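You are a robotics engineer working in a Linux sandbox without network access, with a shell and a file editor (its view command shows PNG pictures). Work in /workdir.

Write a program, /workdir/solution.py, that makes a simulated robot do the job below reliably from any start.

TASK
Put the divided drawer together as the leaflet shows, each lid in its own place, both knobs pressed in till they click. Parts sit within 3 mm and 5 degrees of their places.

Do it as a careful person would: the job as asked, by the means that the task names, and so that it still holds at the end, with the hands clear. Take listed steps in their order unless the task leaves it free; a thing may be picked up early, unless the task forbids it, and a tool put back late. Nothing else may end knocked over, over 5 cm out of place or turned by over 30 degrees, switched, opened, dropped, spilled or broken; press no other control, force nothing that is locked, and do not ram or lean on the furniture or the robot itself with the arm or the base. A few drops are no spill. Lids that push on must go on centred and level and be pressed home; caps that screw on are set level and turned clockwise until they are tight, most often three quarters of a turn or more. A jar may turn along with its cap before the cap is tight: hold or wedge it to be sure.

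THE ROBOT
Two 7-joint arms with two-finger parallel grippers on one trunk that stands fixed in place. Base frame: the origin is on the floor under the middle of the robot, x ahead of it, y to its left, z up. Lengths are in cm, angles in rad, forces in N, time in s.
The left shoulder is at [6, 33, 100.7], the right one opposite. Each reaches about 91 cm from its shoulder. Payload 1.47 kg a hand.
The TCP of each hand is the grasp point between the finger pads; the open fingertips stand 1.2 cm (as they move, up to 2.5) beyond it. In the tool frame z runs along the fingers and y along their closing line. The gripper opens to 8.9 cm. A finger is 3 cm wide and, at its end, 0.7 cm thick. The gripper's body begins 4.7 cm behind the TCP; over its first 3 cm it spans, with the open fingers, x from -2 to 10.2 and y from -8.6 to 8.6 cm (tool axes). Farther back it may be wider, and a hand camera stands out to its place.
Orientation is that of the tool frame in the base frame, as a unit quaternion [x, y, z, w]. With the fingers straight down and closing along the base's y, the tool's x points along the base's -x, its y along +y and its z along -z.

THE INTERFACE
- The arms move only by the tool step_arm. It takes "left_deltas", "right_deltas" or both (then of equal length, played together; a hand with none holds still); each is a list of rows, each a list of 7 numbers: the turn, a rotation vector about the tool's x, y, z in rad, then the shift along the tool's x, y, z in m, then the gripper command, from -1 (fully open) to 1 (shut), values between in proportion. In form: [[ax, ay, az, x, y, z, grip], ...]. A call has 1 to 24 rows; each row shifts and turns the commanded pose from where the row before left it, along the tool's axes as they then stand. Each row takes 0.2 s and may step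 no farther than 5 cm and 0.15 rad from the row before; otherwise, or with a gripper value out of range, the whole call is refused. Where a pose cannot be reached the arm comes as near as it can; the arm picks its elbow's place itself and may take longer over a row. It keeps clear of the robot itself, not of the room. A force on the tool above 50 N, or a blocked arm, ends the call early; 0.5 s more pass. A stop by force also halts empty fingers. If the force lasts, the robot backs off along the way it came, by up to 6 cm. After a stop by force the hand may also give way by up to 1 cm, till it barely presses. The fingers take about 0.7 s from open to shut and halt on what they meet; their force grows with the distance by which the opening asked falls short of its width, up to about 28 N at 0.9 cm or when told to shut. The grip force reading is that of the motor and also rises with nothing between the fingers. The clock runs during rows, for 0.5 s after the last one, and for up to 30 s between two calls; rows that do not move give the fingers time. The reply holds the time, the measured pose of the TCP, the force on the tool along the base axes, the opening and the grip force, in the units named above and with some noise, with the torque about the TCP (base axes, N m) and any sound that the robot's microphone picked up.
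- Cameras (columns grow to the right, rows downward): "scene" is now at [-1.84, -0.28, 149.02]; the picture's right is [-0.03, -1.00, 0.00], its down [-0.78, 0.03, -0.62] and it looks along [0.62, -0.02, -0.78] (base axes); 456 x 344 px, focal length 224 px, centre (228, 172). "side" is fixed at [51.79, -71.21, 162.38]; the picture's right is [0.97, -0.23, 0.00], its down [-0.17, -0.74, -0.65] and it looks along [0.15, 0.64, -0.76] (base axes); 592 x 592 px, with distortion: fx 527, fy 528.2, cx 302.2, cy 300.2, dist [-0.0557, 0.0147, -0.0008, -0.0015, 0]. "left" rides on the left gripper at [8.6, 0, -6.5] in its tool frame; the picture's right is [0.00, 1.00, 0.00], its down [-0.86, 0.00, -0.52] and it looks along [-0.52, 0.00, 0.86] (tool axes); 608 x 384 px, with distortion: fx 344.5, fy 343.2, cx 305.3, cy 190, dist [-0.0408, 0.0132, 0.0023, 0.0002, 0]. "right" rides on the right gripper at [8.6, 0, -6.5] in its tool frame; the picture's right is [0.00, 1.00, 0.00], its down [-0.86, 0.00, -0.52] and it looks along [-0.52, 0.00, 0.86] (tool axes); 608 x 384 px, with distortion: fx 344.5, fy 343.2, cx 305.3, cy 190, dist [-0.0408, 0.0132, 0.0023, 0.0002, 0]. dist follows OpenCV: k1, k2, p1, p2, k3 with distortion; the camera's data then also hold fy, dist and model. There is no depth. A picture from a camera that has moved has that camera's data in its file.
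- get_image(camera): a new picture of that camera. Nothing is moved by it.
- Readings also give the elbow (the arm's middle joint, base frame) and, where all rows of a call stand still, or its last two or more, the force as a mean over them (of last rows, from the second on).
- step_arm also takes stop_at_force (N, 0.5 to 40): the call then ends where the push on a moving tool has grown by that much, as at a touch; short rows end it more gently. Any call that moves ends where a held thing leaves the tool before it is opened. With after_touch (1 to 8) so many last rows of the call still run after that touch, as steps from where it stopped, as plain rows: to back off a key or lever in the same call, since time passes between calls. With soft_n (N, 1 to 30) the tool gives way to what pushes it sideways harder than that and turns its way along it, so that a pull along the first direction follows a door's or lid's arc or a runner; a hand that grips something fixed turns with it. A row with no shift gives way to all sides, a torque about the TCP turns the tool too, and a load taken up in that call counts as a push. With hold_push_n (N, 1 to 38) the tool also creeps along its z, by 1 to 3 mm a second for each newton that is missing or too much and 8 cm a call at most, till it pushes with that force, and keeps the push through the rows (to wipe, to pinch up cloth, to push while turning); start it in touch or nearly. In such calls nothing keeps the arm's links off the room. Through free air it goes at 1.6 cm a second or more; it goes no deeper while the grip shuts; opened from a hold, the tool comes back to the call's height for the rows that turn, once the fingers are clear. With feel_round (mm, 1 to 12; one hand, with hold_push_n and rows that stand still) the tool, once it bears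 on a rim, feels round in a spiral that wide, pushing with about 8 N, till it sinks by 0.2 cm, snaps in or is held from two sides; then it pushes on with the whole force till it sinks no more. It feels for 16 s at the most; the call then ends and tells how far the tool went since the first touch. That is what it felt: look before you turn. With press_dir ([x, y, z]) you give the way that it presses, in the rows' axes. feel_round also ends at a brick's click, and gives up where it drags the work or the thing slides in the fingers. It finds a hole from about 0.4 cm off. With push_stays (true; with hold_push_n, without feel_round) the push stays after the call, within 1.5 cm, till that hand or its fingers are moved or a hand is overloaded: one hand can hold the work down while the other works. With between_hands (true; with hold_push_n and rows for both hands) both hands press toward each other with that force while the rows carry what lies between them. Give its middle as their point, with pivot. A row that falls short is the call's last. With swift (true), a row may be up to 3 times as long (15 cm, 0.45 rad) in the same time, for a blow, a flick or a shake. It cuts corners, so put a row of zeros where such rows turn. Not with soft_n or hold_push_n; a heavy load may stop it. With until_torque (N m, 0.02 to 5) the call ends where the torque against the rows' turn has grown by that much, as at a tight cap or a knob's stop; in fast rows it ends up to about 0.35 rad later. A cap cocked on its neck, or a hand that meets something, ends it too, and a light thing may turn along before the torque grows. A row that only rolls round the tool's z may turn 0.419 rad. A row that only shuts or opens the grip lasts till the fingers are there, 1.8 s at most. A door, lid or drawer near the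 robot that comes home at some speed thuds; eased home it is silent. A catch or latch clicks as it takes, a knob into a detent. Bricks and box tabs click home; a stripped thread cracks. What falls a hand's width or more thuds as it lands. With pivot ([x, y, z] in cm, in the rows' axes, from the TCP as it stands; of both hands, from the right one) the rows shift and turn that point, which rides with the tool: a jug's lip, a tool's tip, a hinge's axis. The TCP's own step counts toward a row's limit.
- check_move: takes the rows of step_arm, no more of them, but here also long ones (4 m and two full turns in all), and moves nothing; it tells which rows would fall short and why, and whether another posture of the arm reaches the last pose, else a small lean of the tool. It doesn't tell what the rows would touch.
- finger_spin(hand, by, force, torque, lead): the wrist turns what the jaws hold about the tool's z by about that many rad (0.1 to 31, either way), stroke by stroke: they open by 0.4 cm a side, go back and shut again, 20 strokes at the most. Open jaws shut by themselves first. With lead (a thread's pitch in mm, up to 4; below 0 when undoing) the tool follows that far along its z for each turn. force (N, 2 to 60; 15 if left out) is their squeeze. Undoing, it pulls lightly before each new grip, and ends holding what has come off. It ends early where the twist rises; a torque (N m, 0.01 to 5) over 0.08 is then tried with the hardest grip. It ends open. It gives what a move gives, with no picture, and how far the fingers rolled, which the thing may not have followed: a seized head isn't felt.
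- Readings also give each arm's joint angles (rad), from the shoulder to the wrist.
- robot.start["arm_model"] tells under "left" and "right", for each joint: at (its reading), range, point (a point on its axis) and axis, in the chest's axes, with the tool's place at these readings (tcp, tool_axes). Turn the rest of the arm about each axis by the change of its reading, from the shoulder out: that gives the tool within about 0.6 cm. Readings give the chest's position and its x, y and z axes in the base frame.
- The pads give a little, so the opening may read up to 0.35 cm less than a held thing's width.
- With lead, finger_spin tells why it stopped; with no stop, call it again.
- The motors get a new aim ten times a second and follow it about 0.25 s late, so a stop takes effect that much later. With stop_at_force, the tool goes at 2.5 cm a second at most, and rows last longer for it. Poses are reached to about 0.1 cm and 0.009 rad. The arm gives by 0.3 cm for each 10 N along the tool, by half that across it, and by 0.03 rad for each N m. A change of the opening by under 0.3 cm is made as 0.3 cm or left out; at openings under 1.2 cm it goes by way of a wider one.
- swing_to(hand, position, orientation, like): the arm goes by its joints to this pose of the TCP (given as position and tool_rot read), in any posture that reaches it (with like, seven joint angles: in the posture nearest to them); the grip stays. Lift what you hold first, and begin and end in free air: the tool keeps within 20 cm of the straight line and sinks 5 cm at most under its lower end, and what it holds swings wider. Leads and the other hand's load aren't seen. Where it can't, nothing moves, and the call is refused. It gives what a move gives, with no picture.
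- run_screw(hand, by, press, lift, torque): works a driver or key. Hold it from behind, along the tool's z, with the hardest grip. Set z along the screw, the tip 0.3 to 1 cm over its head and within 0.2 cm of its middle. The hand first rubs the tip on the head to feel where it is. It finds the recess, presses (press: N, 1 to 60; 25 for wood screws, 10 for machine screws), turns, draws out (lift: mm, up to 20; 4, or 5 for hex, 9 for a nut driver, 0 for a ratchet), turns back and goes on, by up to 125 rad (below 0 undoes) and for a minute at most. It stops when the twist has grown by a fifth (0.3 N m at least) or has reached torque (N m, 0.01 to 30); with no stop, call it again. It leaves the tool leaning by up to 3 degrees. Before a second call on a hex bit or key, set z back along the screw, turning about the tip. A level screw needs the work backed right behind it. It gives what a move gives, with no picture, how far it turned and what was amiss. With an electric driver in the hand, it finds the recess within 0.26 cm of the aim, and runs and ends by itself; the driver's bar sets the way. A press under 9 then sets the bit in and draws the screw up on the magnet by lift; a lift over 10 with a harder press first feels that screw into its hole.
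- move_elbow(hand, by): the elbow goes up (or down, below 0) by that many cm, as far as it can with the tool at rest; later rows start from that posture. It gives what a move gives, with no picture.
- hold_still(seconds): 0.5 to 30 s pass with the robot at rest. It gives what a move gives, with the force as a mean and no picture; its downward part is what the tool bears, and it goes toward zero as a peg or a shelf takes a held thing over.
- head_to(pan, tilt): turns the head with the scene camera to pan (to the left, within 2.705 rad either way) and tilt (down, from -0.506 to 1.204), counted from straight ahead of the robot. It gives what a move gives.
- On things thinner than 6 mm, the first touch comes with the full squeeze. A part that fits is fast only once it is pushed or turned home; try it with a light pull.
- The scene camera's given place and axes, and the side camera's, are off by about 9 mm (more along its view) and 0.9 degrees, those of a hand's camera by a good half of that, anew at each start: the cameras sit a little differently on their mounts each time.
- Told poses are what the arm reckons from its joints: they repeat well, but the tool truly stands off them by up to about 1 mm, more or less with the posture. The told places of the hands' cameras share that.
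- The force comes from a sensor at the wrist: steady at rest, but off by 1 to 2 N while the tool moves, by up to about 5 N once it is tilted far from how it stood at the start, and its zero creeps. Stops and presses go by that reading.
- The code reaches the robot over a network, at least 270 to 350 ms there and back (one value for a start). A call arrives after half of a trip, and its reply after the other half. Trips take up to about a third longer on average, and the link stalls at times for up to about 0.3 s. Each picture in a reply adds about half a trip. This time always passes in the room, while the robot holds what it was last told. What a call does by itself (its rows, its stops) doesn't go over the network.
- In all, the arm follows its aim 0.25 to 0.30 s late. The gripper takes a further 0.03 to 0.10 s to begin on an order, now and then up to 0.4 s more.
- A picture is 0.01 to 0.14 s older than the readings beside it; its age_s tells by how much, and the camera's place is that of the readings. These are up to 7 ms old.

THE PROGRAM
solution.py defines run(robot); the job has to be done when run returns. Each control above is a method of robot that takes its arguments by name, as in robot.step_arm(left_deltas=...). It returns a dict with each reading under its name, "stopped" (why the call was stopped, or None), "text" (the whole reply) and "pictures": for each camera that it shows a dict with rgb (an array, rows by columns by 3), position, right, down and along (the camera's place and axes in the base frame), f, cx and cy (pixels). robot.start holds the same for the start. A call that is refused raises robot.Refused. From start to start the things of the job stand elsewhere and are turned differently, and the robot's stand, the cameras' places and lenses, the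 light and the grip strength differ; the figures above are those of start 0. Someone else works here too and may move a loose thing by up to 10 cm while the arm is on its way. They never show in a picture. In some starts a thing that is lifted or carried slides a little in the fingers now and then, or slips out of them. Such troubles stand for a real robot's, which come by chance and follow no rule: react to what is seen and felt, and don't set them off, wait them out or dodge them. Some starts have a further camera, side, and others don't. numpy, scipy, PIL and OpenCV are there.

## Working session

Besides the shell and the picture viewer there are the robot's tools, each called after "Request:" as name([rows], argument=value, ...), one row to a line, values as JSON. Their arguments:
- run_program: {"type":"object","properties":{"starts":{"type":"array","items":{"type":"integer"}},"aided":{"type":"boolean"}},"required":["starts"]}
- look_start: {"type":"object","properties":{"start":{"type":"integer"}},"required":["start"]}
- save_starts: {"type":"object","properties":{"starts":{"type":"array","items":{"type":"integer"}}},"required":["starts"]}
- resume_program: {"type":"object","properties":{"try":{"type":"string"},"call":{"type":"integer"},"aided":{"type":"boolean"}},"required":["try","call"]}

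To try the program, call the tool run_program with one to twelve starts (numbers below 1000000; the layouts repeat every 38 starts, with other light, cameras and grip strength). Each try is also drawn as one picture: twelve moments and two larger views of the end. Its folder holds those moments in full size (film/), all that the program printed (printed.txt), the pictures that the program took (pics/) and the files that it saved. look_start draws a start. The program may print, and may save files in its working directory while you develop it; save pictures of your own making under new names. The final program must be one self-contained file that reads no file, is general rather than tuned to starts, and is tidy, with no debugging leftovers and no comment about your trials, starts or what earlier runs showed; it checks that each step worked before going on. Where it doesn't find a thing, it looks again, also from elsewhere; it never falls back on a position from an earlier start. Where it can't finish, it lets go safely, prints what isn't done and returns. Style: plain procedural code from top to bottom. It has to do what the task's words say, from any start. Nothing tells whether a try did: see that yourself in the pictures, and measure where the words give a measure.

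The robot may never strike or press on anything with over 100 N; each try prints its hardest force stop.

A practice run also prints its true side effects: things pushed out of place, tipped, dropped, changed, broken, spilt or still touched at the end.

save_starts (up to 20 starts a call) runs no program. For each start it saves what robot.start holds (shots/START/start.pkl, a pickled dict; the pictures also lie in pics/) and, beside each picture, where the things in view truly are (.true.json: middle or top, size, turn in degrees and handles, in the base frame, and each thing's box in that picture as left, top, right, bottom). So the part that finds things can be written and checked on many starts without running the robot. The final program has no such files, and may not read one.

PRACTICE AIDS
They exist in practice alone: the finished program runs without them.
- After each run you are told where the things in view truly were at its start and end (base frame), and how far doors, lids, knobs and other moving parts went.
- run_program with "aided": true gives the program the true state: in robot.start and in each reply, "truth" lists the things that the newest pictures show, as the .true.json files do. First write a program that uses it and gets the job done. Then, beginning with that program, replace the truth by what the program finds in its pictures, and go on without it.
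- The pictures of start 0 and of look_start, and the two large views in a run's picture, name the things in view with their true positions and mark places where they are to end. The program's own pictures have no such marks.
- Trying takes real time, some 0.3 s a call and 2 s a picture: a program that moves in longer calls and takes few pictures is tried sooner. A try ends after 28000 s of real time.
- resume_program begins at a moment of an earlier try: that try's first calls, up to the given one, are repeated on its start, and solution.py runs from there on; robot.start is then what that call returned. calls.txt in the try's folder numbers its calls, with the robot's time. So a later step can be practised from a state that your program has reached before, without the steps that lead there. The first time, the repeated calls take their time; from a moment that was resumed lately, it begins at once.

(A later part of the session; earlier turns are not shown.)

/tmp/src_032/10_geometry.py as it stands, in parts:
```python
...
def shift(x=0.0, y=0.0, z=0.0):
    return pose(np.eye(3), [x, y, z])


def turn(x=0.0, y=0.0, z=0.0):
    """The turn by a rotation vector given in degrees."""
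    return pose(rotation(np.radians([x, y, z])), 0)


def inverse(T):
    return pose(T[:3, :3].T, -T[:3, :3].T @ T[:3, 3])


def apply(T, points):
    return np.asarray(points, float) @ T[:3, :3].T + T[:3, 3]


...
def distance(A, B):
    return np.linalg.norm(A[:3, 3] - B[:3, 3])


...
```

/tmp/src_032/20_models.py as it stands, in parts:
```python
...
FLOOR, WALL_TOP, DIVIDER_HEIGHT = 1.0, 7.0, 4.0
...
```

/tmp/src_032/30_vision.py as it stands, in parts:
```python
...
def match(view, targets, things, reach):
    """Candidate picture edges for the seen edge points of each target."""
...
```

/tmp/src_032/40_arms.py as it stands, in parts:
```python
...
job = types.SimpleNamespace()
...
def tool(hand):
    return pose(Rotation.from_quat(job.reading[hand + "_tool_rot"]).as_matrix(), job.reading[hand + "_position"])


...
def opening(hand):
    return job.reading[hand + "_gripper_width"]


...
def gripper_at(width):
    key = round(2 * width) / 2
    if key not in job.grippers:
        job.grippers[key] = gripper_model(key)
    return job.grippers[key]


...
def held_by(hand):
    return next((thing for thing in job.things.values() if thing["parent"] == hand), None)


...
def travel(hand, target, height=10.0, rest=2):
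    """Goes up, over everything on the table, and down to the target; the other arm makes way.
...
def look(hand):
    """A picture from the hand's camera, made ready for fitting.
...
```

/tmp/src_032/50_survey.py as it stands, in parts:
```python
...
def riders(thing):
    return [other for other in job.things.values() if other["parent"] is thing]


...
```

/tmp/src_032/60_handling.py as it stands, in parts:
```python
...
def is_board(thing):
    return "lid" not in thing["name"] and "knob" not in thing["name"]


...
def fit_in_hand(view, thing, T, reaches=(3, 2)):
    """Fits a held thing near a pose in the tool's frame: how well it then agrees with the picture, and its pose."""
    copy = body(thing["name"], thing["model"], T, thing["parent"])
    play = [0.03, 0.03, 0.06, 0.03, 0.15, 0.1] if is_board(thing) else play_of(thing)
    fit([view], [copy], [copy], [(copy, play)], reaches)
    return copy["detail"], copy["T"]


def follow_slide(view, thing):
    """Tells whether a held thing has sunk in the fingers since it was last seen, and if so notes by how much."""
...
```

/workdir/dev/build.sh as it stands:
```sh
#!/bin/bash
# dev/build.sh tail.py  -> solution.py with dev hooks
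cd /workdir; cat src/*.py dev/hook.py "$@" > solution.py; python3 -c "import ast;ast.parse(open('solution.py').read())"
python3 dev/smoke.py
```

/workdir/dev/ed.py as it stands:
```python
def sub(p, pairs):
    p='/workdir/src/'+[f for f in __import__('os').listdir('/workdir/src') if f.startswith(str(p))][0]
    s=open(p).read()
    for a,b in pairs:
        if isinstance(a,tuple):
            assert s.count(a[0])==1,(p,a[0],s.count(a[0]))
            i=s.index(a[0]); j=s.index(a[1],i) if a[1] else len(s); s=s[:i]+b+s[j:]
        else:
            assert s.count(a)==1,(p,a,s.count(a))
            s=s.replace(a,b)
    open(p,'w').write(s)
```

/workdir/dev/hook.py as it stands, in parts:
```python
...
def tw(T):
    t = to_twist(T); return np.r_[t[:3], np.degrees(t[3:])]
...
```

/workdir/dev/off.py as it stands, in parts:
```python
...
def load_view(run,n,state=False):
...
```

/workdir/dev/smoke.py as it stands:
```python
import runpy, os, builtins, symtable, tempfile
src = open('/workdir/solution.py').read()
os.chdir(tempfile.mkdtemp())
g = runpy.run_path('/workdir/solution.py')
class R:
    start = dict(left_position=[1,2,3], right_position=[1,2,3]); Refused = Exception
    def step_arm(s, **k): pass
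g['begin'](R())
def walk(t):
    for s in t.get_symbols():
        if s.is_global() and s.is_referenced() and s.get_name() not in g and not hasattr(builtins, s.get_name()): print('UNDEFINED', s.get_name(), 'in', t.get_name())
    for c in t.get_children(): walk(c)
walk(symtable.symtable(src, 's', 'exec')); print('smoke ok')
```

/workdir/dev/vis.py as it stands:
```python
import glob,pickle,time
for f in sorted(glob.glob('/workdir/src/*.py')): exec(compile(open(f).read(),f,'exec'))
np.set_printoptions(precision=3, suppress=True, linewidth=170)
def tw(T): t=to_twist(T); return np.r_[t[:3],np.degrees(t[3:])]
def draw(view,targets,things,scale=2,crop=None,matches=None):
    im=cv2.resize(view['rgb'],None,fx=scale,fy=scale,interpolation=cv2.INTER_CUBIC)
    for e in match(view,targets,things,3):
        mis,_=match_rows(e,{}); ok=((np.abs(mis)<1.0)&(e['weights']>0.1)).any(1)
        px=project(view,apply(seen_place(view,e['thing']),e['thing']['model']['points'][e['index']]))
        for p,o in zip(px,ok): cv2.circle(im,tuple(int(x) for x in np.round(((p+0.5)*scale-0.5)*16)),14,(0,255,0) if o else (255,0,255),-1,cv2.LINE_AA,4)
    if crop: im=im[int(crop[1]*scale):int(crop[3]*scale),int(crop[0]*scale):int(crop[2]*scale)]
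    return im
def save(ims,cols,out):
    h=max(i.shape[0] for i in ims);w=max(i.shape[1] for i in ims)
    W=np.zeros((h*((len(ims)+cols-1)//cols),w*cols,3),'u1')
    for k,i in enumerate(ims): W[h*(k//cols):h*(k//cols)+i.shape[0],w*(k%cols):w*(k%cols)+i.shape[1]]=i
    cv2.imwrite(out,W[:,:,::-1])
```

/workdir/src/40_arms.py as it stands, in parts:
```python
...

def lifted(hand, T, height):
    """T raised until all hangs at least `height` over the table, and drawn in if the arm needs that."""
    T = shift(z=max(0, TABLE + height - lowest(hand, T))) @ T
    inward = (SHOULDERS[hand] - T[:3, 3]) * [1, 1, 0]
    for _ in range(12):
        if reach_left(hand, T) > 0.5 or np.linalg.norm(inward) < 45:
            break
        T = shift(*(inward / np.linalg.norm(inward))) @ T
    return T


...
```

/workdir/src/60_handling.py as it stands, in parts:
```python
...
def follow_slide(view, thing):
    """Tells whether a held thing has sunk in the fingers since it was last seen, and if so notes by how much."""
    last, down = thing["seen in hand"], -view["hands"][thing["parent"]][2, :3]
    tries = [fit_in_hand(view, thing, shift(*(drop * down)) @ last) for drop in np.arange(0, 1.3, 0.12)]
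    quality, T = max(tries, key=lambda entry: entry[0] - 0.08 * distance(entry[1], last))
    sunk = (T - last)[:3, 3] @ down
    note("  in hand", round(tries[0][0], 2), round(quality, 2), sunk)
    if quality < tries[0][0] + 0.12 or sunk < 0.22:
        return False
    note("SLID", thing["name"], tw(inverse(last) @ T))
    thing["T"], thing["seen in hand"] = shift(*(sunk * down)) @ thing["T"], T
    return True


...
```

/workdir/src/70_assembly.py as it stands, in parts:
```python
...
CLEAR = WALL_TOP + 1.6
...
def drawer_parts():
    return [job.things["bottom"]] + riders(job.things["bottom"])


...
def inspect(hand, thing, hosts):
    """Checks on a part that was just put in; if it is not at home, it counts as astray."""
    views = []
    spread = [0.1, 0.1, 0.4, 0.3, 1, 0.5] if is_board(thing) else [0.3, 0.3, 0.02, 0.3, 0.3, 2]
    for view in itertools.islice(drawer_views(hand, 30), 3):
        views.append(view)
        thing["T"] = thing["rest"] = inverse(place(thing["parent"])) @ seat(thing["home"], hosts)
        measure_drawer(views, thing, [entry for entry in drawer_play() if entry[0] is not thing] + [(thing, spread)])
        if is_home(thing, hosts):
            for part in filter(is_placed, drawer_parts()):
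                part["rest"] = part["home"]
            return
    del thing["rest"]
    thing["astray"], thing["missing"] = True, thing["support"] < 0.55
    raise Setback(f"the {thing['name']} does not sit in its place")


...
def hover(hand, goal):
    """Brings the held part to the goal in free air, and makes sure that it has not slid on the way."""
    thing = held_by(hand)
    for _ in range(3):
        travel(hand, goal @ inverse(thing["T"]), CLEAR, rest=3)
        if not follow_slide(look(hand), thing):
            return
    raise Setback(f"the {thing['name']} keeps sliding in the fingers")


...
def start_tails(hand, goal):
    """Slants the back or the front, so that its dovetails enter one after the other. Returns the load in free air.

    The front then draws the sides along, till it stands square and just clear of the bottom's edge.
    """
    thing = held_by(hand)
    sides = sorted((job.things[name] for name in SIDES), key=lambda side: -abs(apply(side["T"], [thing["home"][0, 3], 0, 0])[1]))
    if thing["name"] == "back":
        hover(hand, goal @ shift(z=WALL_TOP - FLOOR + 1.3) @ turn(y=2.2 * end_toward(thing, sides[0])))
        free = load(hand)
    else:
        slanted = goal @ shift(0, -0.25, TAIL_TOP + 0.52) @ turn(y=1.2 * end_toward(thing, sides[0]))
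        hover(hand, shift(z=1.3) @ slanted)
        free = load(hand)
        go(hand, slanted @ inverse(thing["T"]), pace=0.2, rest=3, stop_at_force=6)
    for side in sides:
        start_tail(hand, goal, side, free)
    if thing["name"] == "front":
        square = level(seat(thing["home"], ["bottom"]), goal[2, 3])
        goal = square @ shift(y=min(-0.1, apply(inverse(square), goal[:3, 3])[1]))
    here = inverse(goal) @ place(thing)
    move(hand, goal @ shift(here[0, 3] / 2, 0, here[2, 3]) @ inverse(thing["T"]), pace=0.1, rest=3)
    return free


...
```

View /workdir/v/a.png

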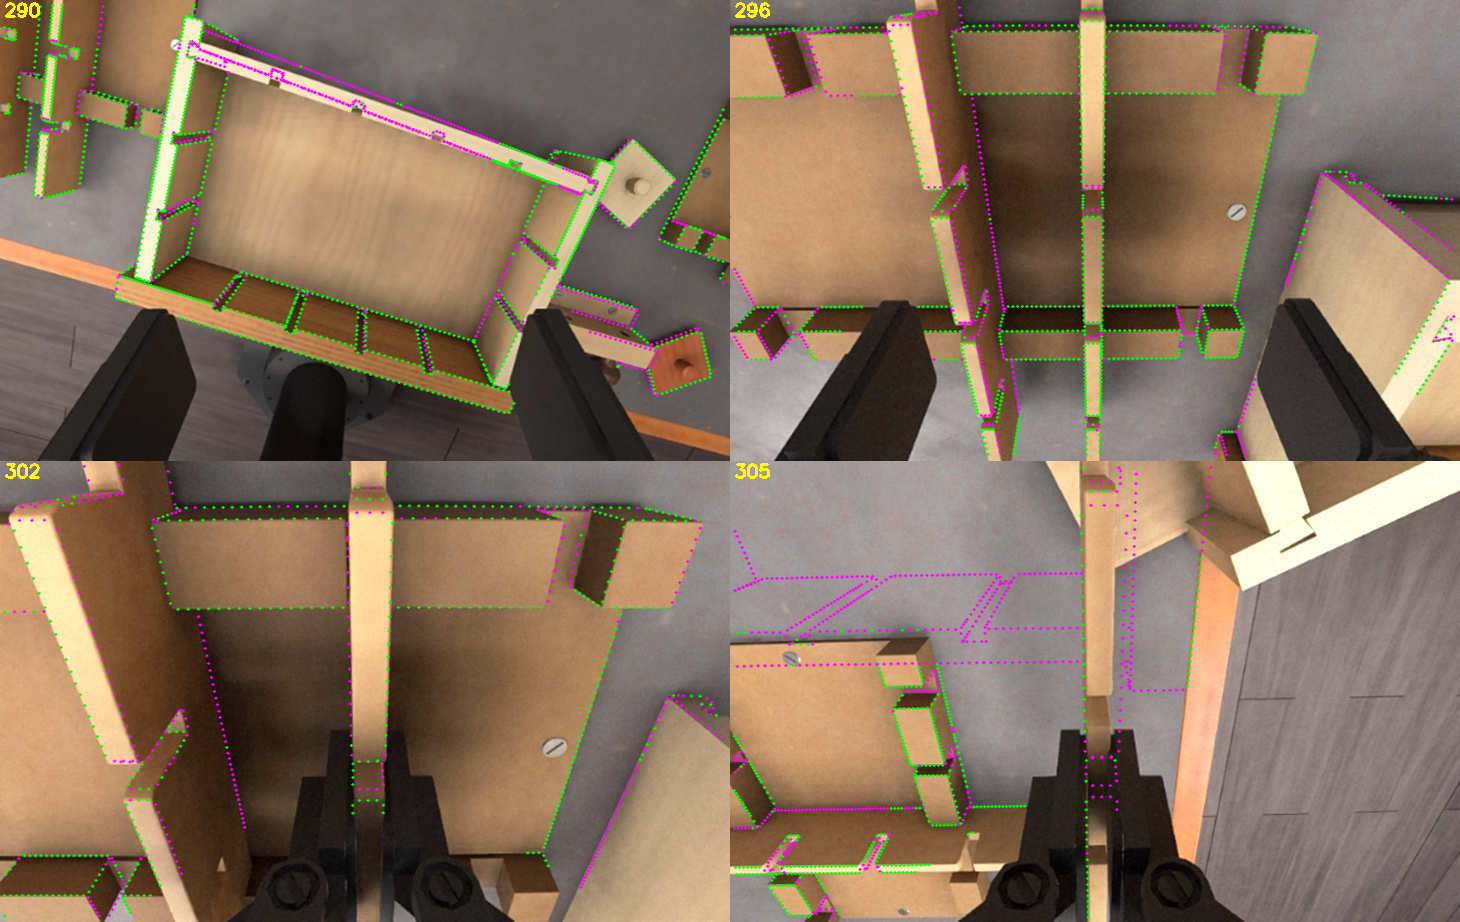

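View /workdir/runs/036_start412/film.png

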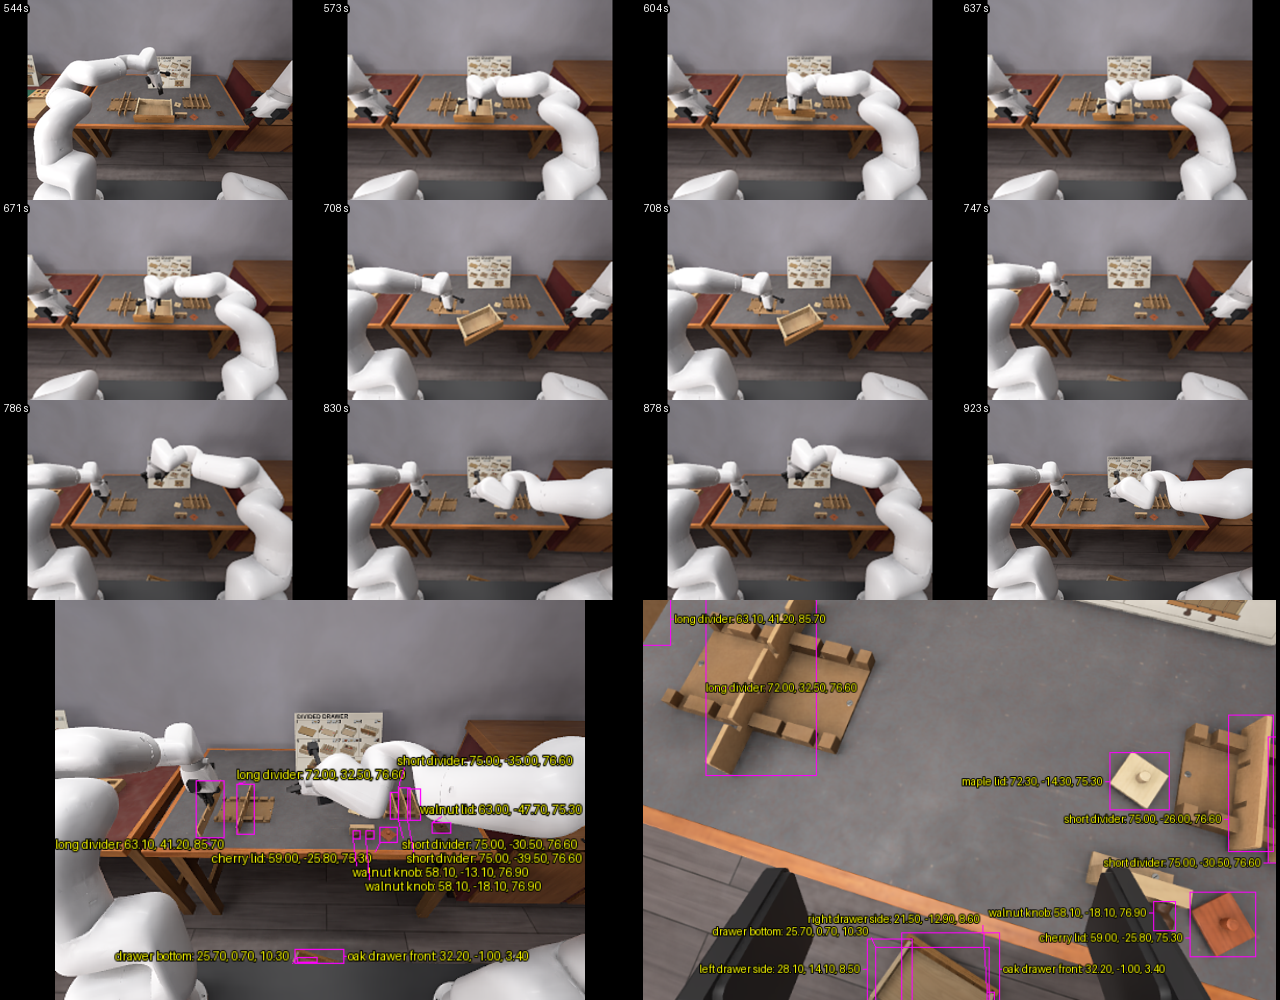

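```bash
cd /workdir; cat > /tmp/o.py <<'EOF'
exec(open('/workdir/dev/off.py').read())
for n in (302,305,307):
    v=load_view('036_start412',n,True); th=job.things['long divider 1']
    res=[]
    for drop in np.arange(0,3.3,0.12):
        for pitch in (0,-3,3,-6,6):
            g=inverse(th['T']); T=shift(z=drop)@turn(y=pitch)@th['T']
            q,T2=fit_in_hand(v,th,T); res.append((round(q,2),round(drop,2),pitch,tw(inverse(th['T'])@T2).round(2).tolist()))
    print(n,sorted(res,reverse=True)[:3])
EOF
python3 /tmp/o.py; cat runs/0[23]*/log.txt | grep SLID | sed 's/\[ */[/g' | awk -F'[' '{split($3,a," "); printf "%.1f\n", -a[3]}' | sort -n | uniq -c | tr '\n' ';'; echo; grep -H "in hand" runs/029*/log.txt runs/03[012]*/log.txt | awk '$5<0.45' | cut -c1-100 | head -40
```

```text
302 [(np.float64(0.89), np.float64(0.0), 0, [0.02, -0.02, 0.03, 0.0, 0.05, 0.07]), (np.float64(0.87), np.float64(0.12), 0, [0.02, -0.02, 0.03, 0.0, 0.03, 0.07]), (np.float64(0.77), np.float64(0.24), 0, [0.01, -0.03, -0.17, 0.0, -0.09, 0.05])]
305 [(np.float64(0.63), np.float64(1.68), -6, [-0.28, 0.04, -1.66, 0.02, 6.0, 0.23]), (np.float64(0.6), np.float64(1.92), 0, [0.02, 0.04, -2.0, 0.0, -0.24, 0.13]), (np.float64(0.6), np.float64(1.8), -6, [-0.29, 0.04, -1.67, 0.02, 6.04, 0.26])]
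307 [(np.float64(0.7), np.float64(2.04), 0, [-0.03, 0.05, -2.11, -0.0, 0.07, -0.01]), (np.float64(0.7), np.float64(1.8), 0, [-0.02, 0.05, -2.09, -0.0, 0.01, -0.01]), (np.float64(0.68), np.float64(2.28), 3, [0.17, 0.05, -2.19, -0.01, -2.63, 0.03])]
      1 -0.4;      2 -0.3;      2 -0.2;     14 -0.1;     16 -0.0;      9 0.0;     11 0.1;      9 0.2;     19 0.3;      8 0.4;     18 0.5;      8 0.6;      6 0.7;      3 0.9;      8 1.0;      4 1.1;      4 1.2;      1 1.3;
runs/029_start305/log.txt:[150]   in hand 0.34 0.44 0.716
runs/029_start305/log.txt:[679]   in hand 0.31 0.34 0.105
runs/029_start305/log.txt:[725]   in hand 0.35 0.38 0.095
runs/029_start306/log.txt:[669]   in hand 0.17 0.29 0.103
runs/029_start306/log.txt:[713]   in hand 0.42 0.42 -0.009
runs/029_start308/log.txt:[733]   in hand 0.44 0.44 -0.008
runs/029_start308/log.txt:[777]   in hand 0.43 0.43 -0.001
runs/029_start310/log.txt:[768]   in hand 0.43 0.43 -0.003
runs/029_start325/log.txt:[691]   in hand 0.29 0.29 -0.01
runs/029_start325/log.txt:[732]   in hand 0.44 0.44 -0.033
runs/029_start325/log.txt:[735]   in hand 0.3 0.3 0.001
runs/029_start328/log.txt:[534]   in hand 0.36 0.39 0.347
runs/029_start328/log.txt:[763]   in hand 0.26 0.32 0.1
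runs/029_start328/log.txt:[807]   in hand 0.31 0.31 -0.002
runs/029_start330/log.txt:[676]   in hand 0.31 0.31 -0.003
runs/029_start330/log.txt:[722]   in hand 0.18 0.2 0.104
runs/029_start331/log.txt:[755]   in hand 0.34 0.34 -0.014
runs/029_start331/log.txt:[801]   in hand 0.34 0.34 -0.014
runs/029_start332/log.txt:[709]   in hand 0.26 0.26 0.008
runs/029_start332/log.txt:[755]   in hand 0.21 0.25 0.111
runs/029_start333/log.txt:[794]   in hand 0.27 0.31 0.093
runs/029_start333/log.txt:[838]   in hand 0.32 0.32 0.002
runs/029_start335/log.txt:[716]   in hand 0.3 0.3 -0.012
runs/029_start335/log.txt:[760]   in hand 0.33 0.35 0.088
runs/030_start202/log.txt:[684]   in hand 0.34 0.34 -0.018
runs/030_start305/log.txt:[993]   in hand 0.39 0.39 -0.009
runs/030_start332/log.txt:[738]   in hand 0.25 0.37 0.119
runs/030_start332/log.txt:[808]   in hand 0.43 0.43 -0.03
runs/030_start332/log.txt:[811]   in hand 0.13 0.13 -0.031
runs/031_start202/log.txt:[685]   in hand 0.36 0.36 -0.001
runs/031_start202/log.txt:[726]   in hand 0.42 0.42 0.065
runs/031_start340/log.txt:[861]   in hand 0.37 0.39 0.106
runs/032_start320/log.txt:[741]   in hand 0.39 0.39 -0.002
runs/032_start320/log.txt:[787]   in hand 0.36 0.37 0.102
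runs/032_start400/log.txt:[654]   in hand 0.31 0.31 -0.005
runs/032_start400/log.txt:[698]   in hand 0.17 0.22 0.109
runs/032_start401/log.txt:[702]   in hand 0.29 0.29 0.0
runs/032_start401/log.txt:[748]   in hand 0.33 0.37 0.094
runs/032_start402/log.txt:[708]   in hand 0.31 0.37 0.102
runs/032_start402/log.txt:[754]   in hand 0.22 0.22 -0.014
```

```bash
cd /workdir; cat > /tmp/e1.py <<'EOF'
exec(open('/workdir/dev/ed.py').read())
sub(40,[
('''def lifted(hand, T, height):
    """T raised until all hangs at least `height` over the table, and drawn in if the arm needs that."""
''','''def slack(hand, T):
    """How far a held board could still slide down in the fingers, with the tool at T."""
    thing = held_by(hand)
    if not thing or not is_board(thing):
        return 0.0
    top = apply(T @ thing["T"], thing["model"]["corners"])[:, 2].max()
    return np.clip(top - apply(T, gripper_at(opening(hand))["corners"])[:, 2].min(), 0, 3.3)


def lifted(hand, T, height):
    """T raised until all hangs at least `height` over the table, and drawn in if the arm needs that.

    A board is kept so high that it clears the drawer however far it slides.
    """
    if held_by(hand):
        height = max(height, WALL_TOP + 0.5 + slack(hand, T))
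'''),
])
sub(60,[
('''    tries = [fit_in_hand(view, thing, shift(*(drop * down)) @ last) for drop in np.arange(0, 1.3, 0.12)]
''','''    drops = np.arange(0, max(1.3, slack(thing["parent"], tool(thing["parent"]))), 0.12)
    tries = [fit_in_hand(view, thing, shift(*(drop * down)) @ last) for drop in drops]
'''),
('''entry[0] - 0.08 * distance(entry[1], last))''','''entry[0] - 0.05 * distance(entry[1], last))'''),
])
sub(70,[
('''            for part in filter(is_placed, drawer_parts()):
                part["rest"] = part["home"]
''','''            thing["rest"] = thing["home"]
'''),
('''    thing = held_by(hand)
    for _ in range(3):
        travel(hand, goal @ inverse(thing["T"]), CLEAR, rest=3)
''','''    thing = held_by(hand)
    if is_board(thing):
        travel(hand, lifted(hand, goal @ inverse(thing["T"]), CLEAR), CLEAR)
        follow_slide(look(hand), thing)
    for _ in range(3):
        travel(hand, goal @ inverse(thing["T"]), CLEAR, rest=3)
'''),
('''        goal = square @ shift(y=min(-0.1, apply(inverse(square), goal[:3, 3])[1]))
''','''        goal = square @ shift(y=min(-0.1, apply(inverse(square), goal[:3, 3])[1]))
        for part in riders(job.things["bottom"]):
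            part["T"] = part["rest"] = part["home"]
'''),
])
EOF
python3 /tmp/e1.py; dev/build.sh dev/r0.py; grep -n "^def riders" -A3 src/*.py
cat > /tmp/o.py <<'EOF'
# offline: wide slide search on every in-hand view of boards; list where it differs from what was logged
exec(open('/workdir/dev/off.py').read())
import re
note=lambda *a:None
cnt=0
for d in sorted(glob.glob('/workdir/runs/029*')+glob.glob('/workdir/runs/032*')):
    run=d.split('/')[-1]; L=open(d+'/log.txt').read().split('\n'); last=None
    for l in L:
        m=re.match(r'\[(\d+)\]\s+(first|in hand) (.*)',l)
        if not m: continue
        n=int(m.group(1))
        if m.group(2)=='in hand' and float(m.group(3).split()[1])>0.62: continue
        try: v=load_view(run,n,True)
        except Exception as e: continue
        th=held_by(v['hand'])
        if m.group(2)=='first' or not th or not is_board(th): continue
        down=-v['hands'][v['hand']][2,:3]
        tr=[fit_in_hand(v,th,shift(*(x*down))@th['T']) for x in np.arange(-1.3,3.3,0.12)]
        q,T=max(tr,key=lambda e:e[0]); far=max(e[0] for e in tr if distance(e[1],T)>0.35)
        print(run,n,th['name'],'log',m.group(3),'| wide %.2f at %.2f, other %.2f'%(q,(T-th['T'])[:3,3]@down,far))
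EOF
python3 /tmp/o.py
```

```text
UNDEFINED k in top
smoke ok
src/50_survey.py:30:def riders(thing):
src/50_survey.py-31-    return [other for other in job.things.values() if other["parent"] is thing]
src/50_survey.py-32-
src/50_survey.py-33-
029_start305 102 left side log 0.58 0.59 0.036 | wide 0.69 at -0.16, other 0.42
029_start305 150 back log 0.34 0.44 0.716 | wide 0.47 at 0.11, other 0.47
029_start306 260 long divider 1 log 0.57 0.57 -0.021 | wide 0.57 at -0.01, other 0.42
029_start306 266 long divider 1 log 0.61 0.61 -0.023 | wide 0.64 at -0.01, other 0.41
029_start306 300 long divider 2 log 0.58 0.6 -0.021 | wide 0.61 at -0.01, other 0.40
029_start306 302 long divider 2 log 0.6 0.6 -0.016 | wide 0.63 at -0.02, other 0.39
029_start308 319 long divider 1 log 0.57 0.57 -0.004 | wide 0.57 at 0.01, other 0.47
029_start308 321 long divider 1 log 0.53 0.53 0.006 | wide 0.52 at 0.01, other 0.42
029_start308 359 long divider 2 log 0.47 0.47 -0.006 | wide 0.49 at -0.33, other 0.42
029_start308 361 long divider 2 log 0.57 0.57 -0.013 | wide 0.61 at -0.01, other 0.47
029_start310 392 short divider 1 log 0.59 0.62 0.072 | wide 0.64 at -1.29, other 0.62
029_start310 394 short divider 1 log 0.6 0.62 0.304 | wide 0.68 at -1.29, other 0.66
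029_start325 294 long divider 2 log 0.62 0.62 -0.038 | wide 0.72 at 0.01, other 0.53
029_start328 534 short divider 2 log 0.36 0.39 0.347 | wide 0.46 at -0.15, other 0.41
029_start330 260 long divider 1 log 0.62 0.62 -0.081 | wide 0.65 at -0.05, other 0.46
029_start330 262 long divider 1 log 0.55 0.55 -0.078 | wide 0.55 at -0.06, other 0.43
029_start330 298 long divider 2 log 0.6 0.62 -0.004 | wide 0.65 at -0.01, other 0.40
029_start331 388 short divider 2 log 0.6 0.6 0.047 | wide 0.76 at -0.18, other 0.59
029_start331 390 short divider 2 log 0.59 0.6 0.103 | wide 0.67 at -0.29, other 0.60
029_start331 452 short divider 3 log 0.59 0.59 0.035 | wide 1.00 at 0.28, other 0.96
029_start331 454 short divider 3 log 0.59 0.6 0.095 | wide 1.00 at 0.24, other 0.76
032_start401 219 front log 0.53 0.62 -0.004 | wide 0.58 at -0.05, other 0.52
032_start401 221 front log 0.59 0.59 -0.018 | wide 0.59 at -0.02, other 0.48
032_start401 223 front log 0.53 0.55 -0.009 | wide 0.54 at -0.02, other 0.50
032_start402 148 left side log 0.28 0.45 1.332 | wide 0.81 at 2.46, other 0.43
032_start407 506 short divider 3 log 0.55 0.56 0.167 | wide 0.57 at 0.27, other 0.54
```

```bash
cd /workdir; ls; wc -l src/*.py; cat /tmp/o.py; cat dev/build.sh
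```

```text
dev
pics
runs
shots
solution.py
src
start0
v
   145 src/10_geometry.py
   160 src/20_models.py
   303 src/30_vision.py
   290 src/40_arms.py
   224 src/50_survey.py
   395 src/60_handling.py
   314 src/65_recovery.py
   472 src/70_assembly.py
   106 src/90_run.py
  2409 total
# offline: wide slide search on every in-hand view of boards; list where it differs from what was logged
exec(open('/workdir/dev/off.py').read())
import re
note=lambda *a:None
cnt=0
for d in sorted(glob.glob('/workdir/runs/029*')+glob.glob('/workdir/runs/032*')):
    run=d.split('/')[-1]; L=open(d+'/log.txt').read().split('\n'); last=None
    for l in L:
        m=re.match(r'\[(\d+)\]\s+(first|in hand) (.*)',l)
        if not m: continue
        n=int(m.group(1))
        if m.group(2)=='in hand' and float(m.group(3).split()[1])>0.62: continue
        try: v=load_view(run,n,True)
        except Exception as e: continue
        th=held_by(v['hand'])
        if m.group(2)=='first' or not th or not is_board(th): continue
        down=-v['hands'][v['hand']][2,:3]
        tr=[fit_in_hand(v,th,shift(*(x*down))@th['T']) for x in np.arange(-1.3,3.3,0.12)]
        q,T=max(tr,key=lambda e:e[0]); far=max(e[0] for e in tr if distance(e[1],T)>0.35)
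        print(run,n,th['name'],'log',m.group(3),'| wide %.2f at %.2f, other %.2f'%(q,(T-th['T'])[:3,3]@down,far))
#!/bin/bash
# dev/build.sh tail.py  -> solution.py with dev hooks
cd /workdir; cat src/*.py dev/hook.py "$@" > solution.py; python3 -c "import ast;ast.parse(open('solution.py').read())"
python3 dev/smoke.py
```

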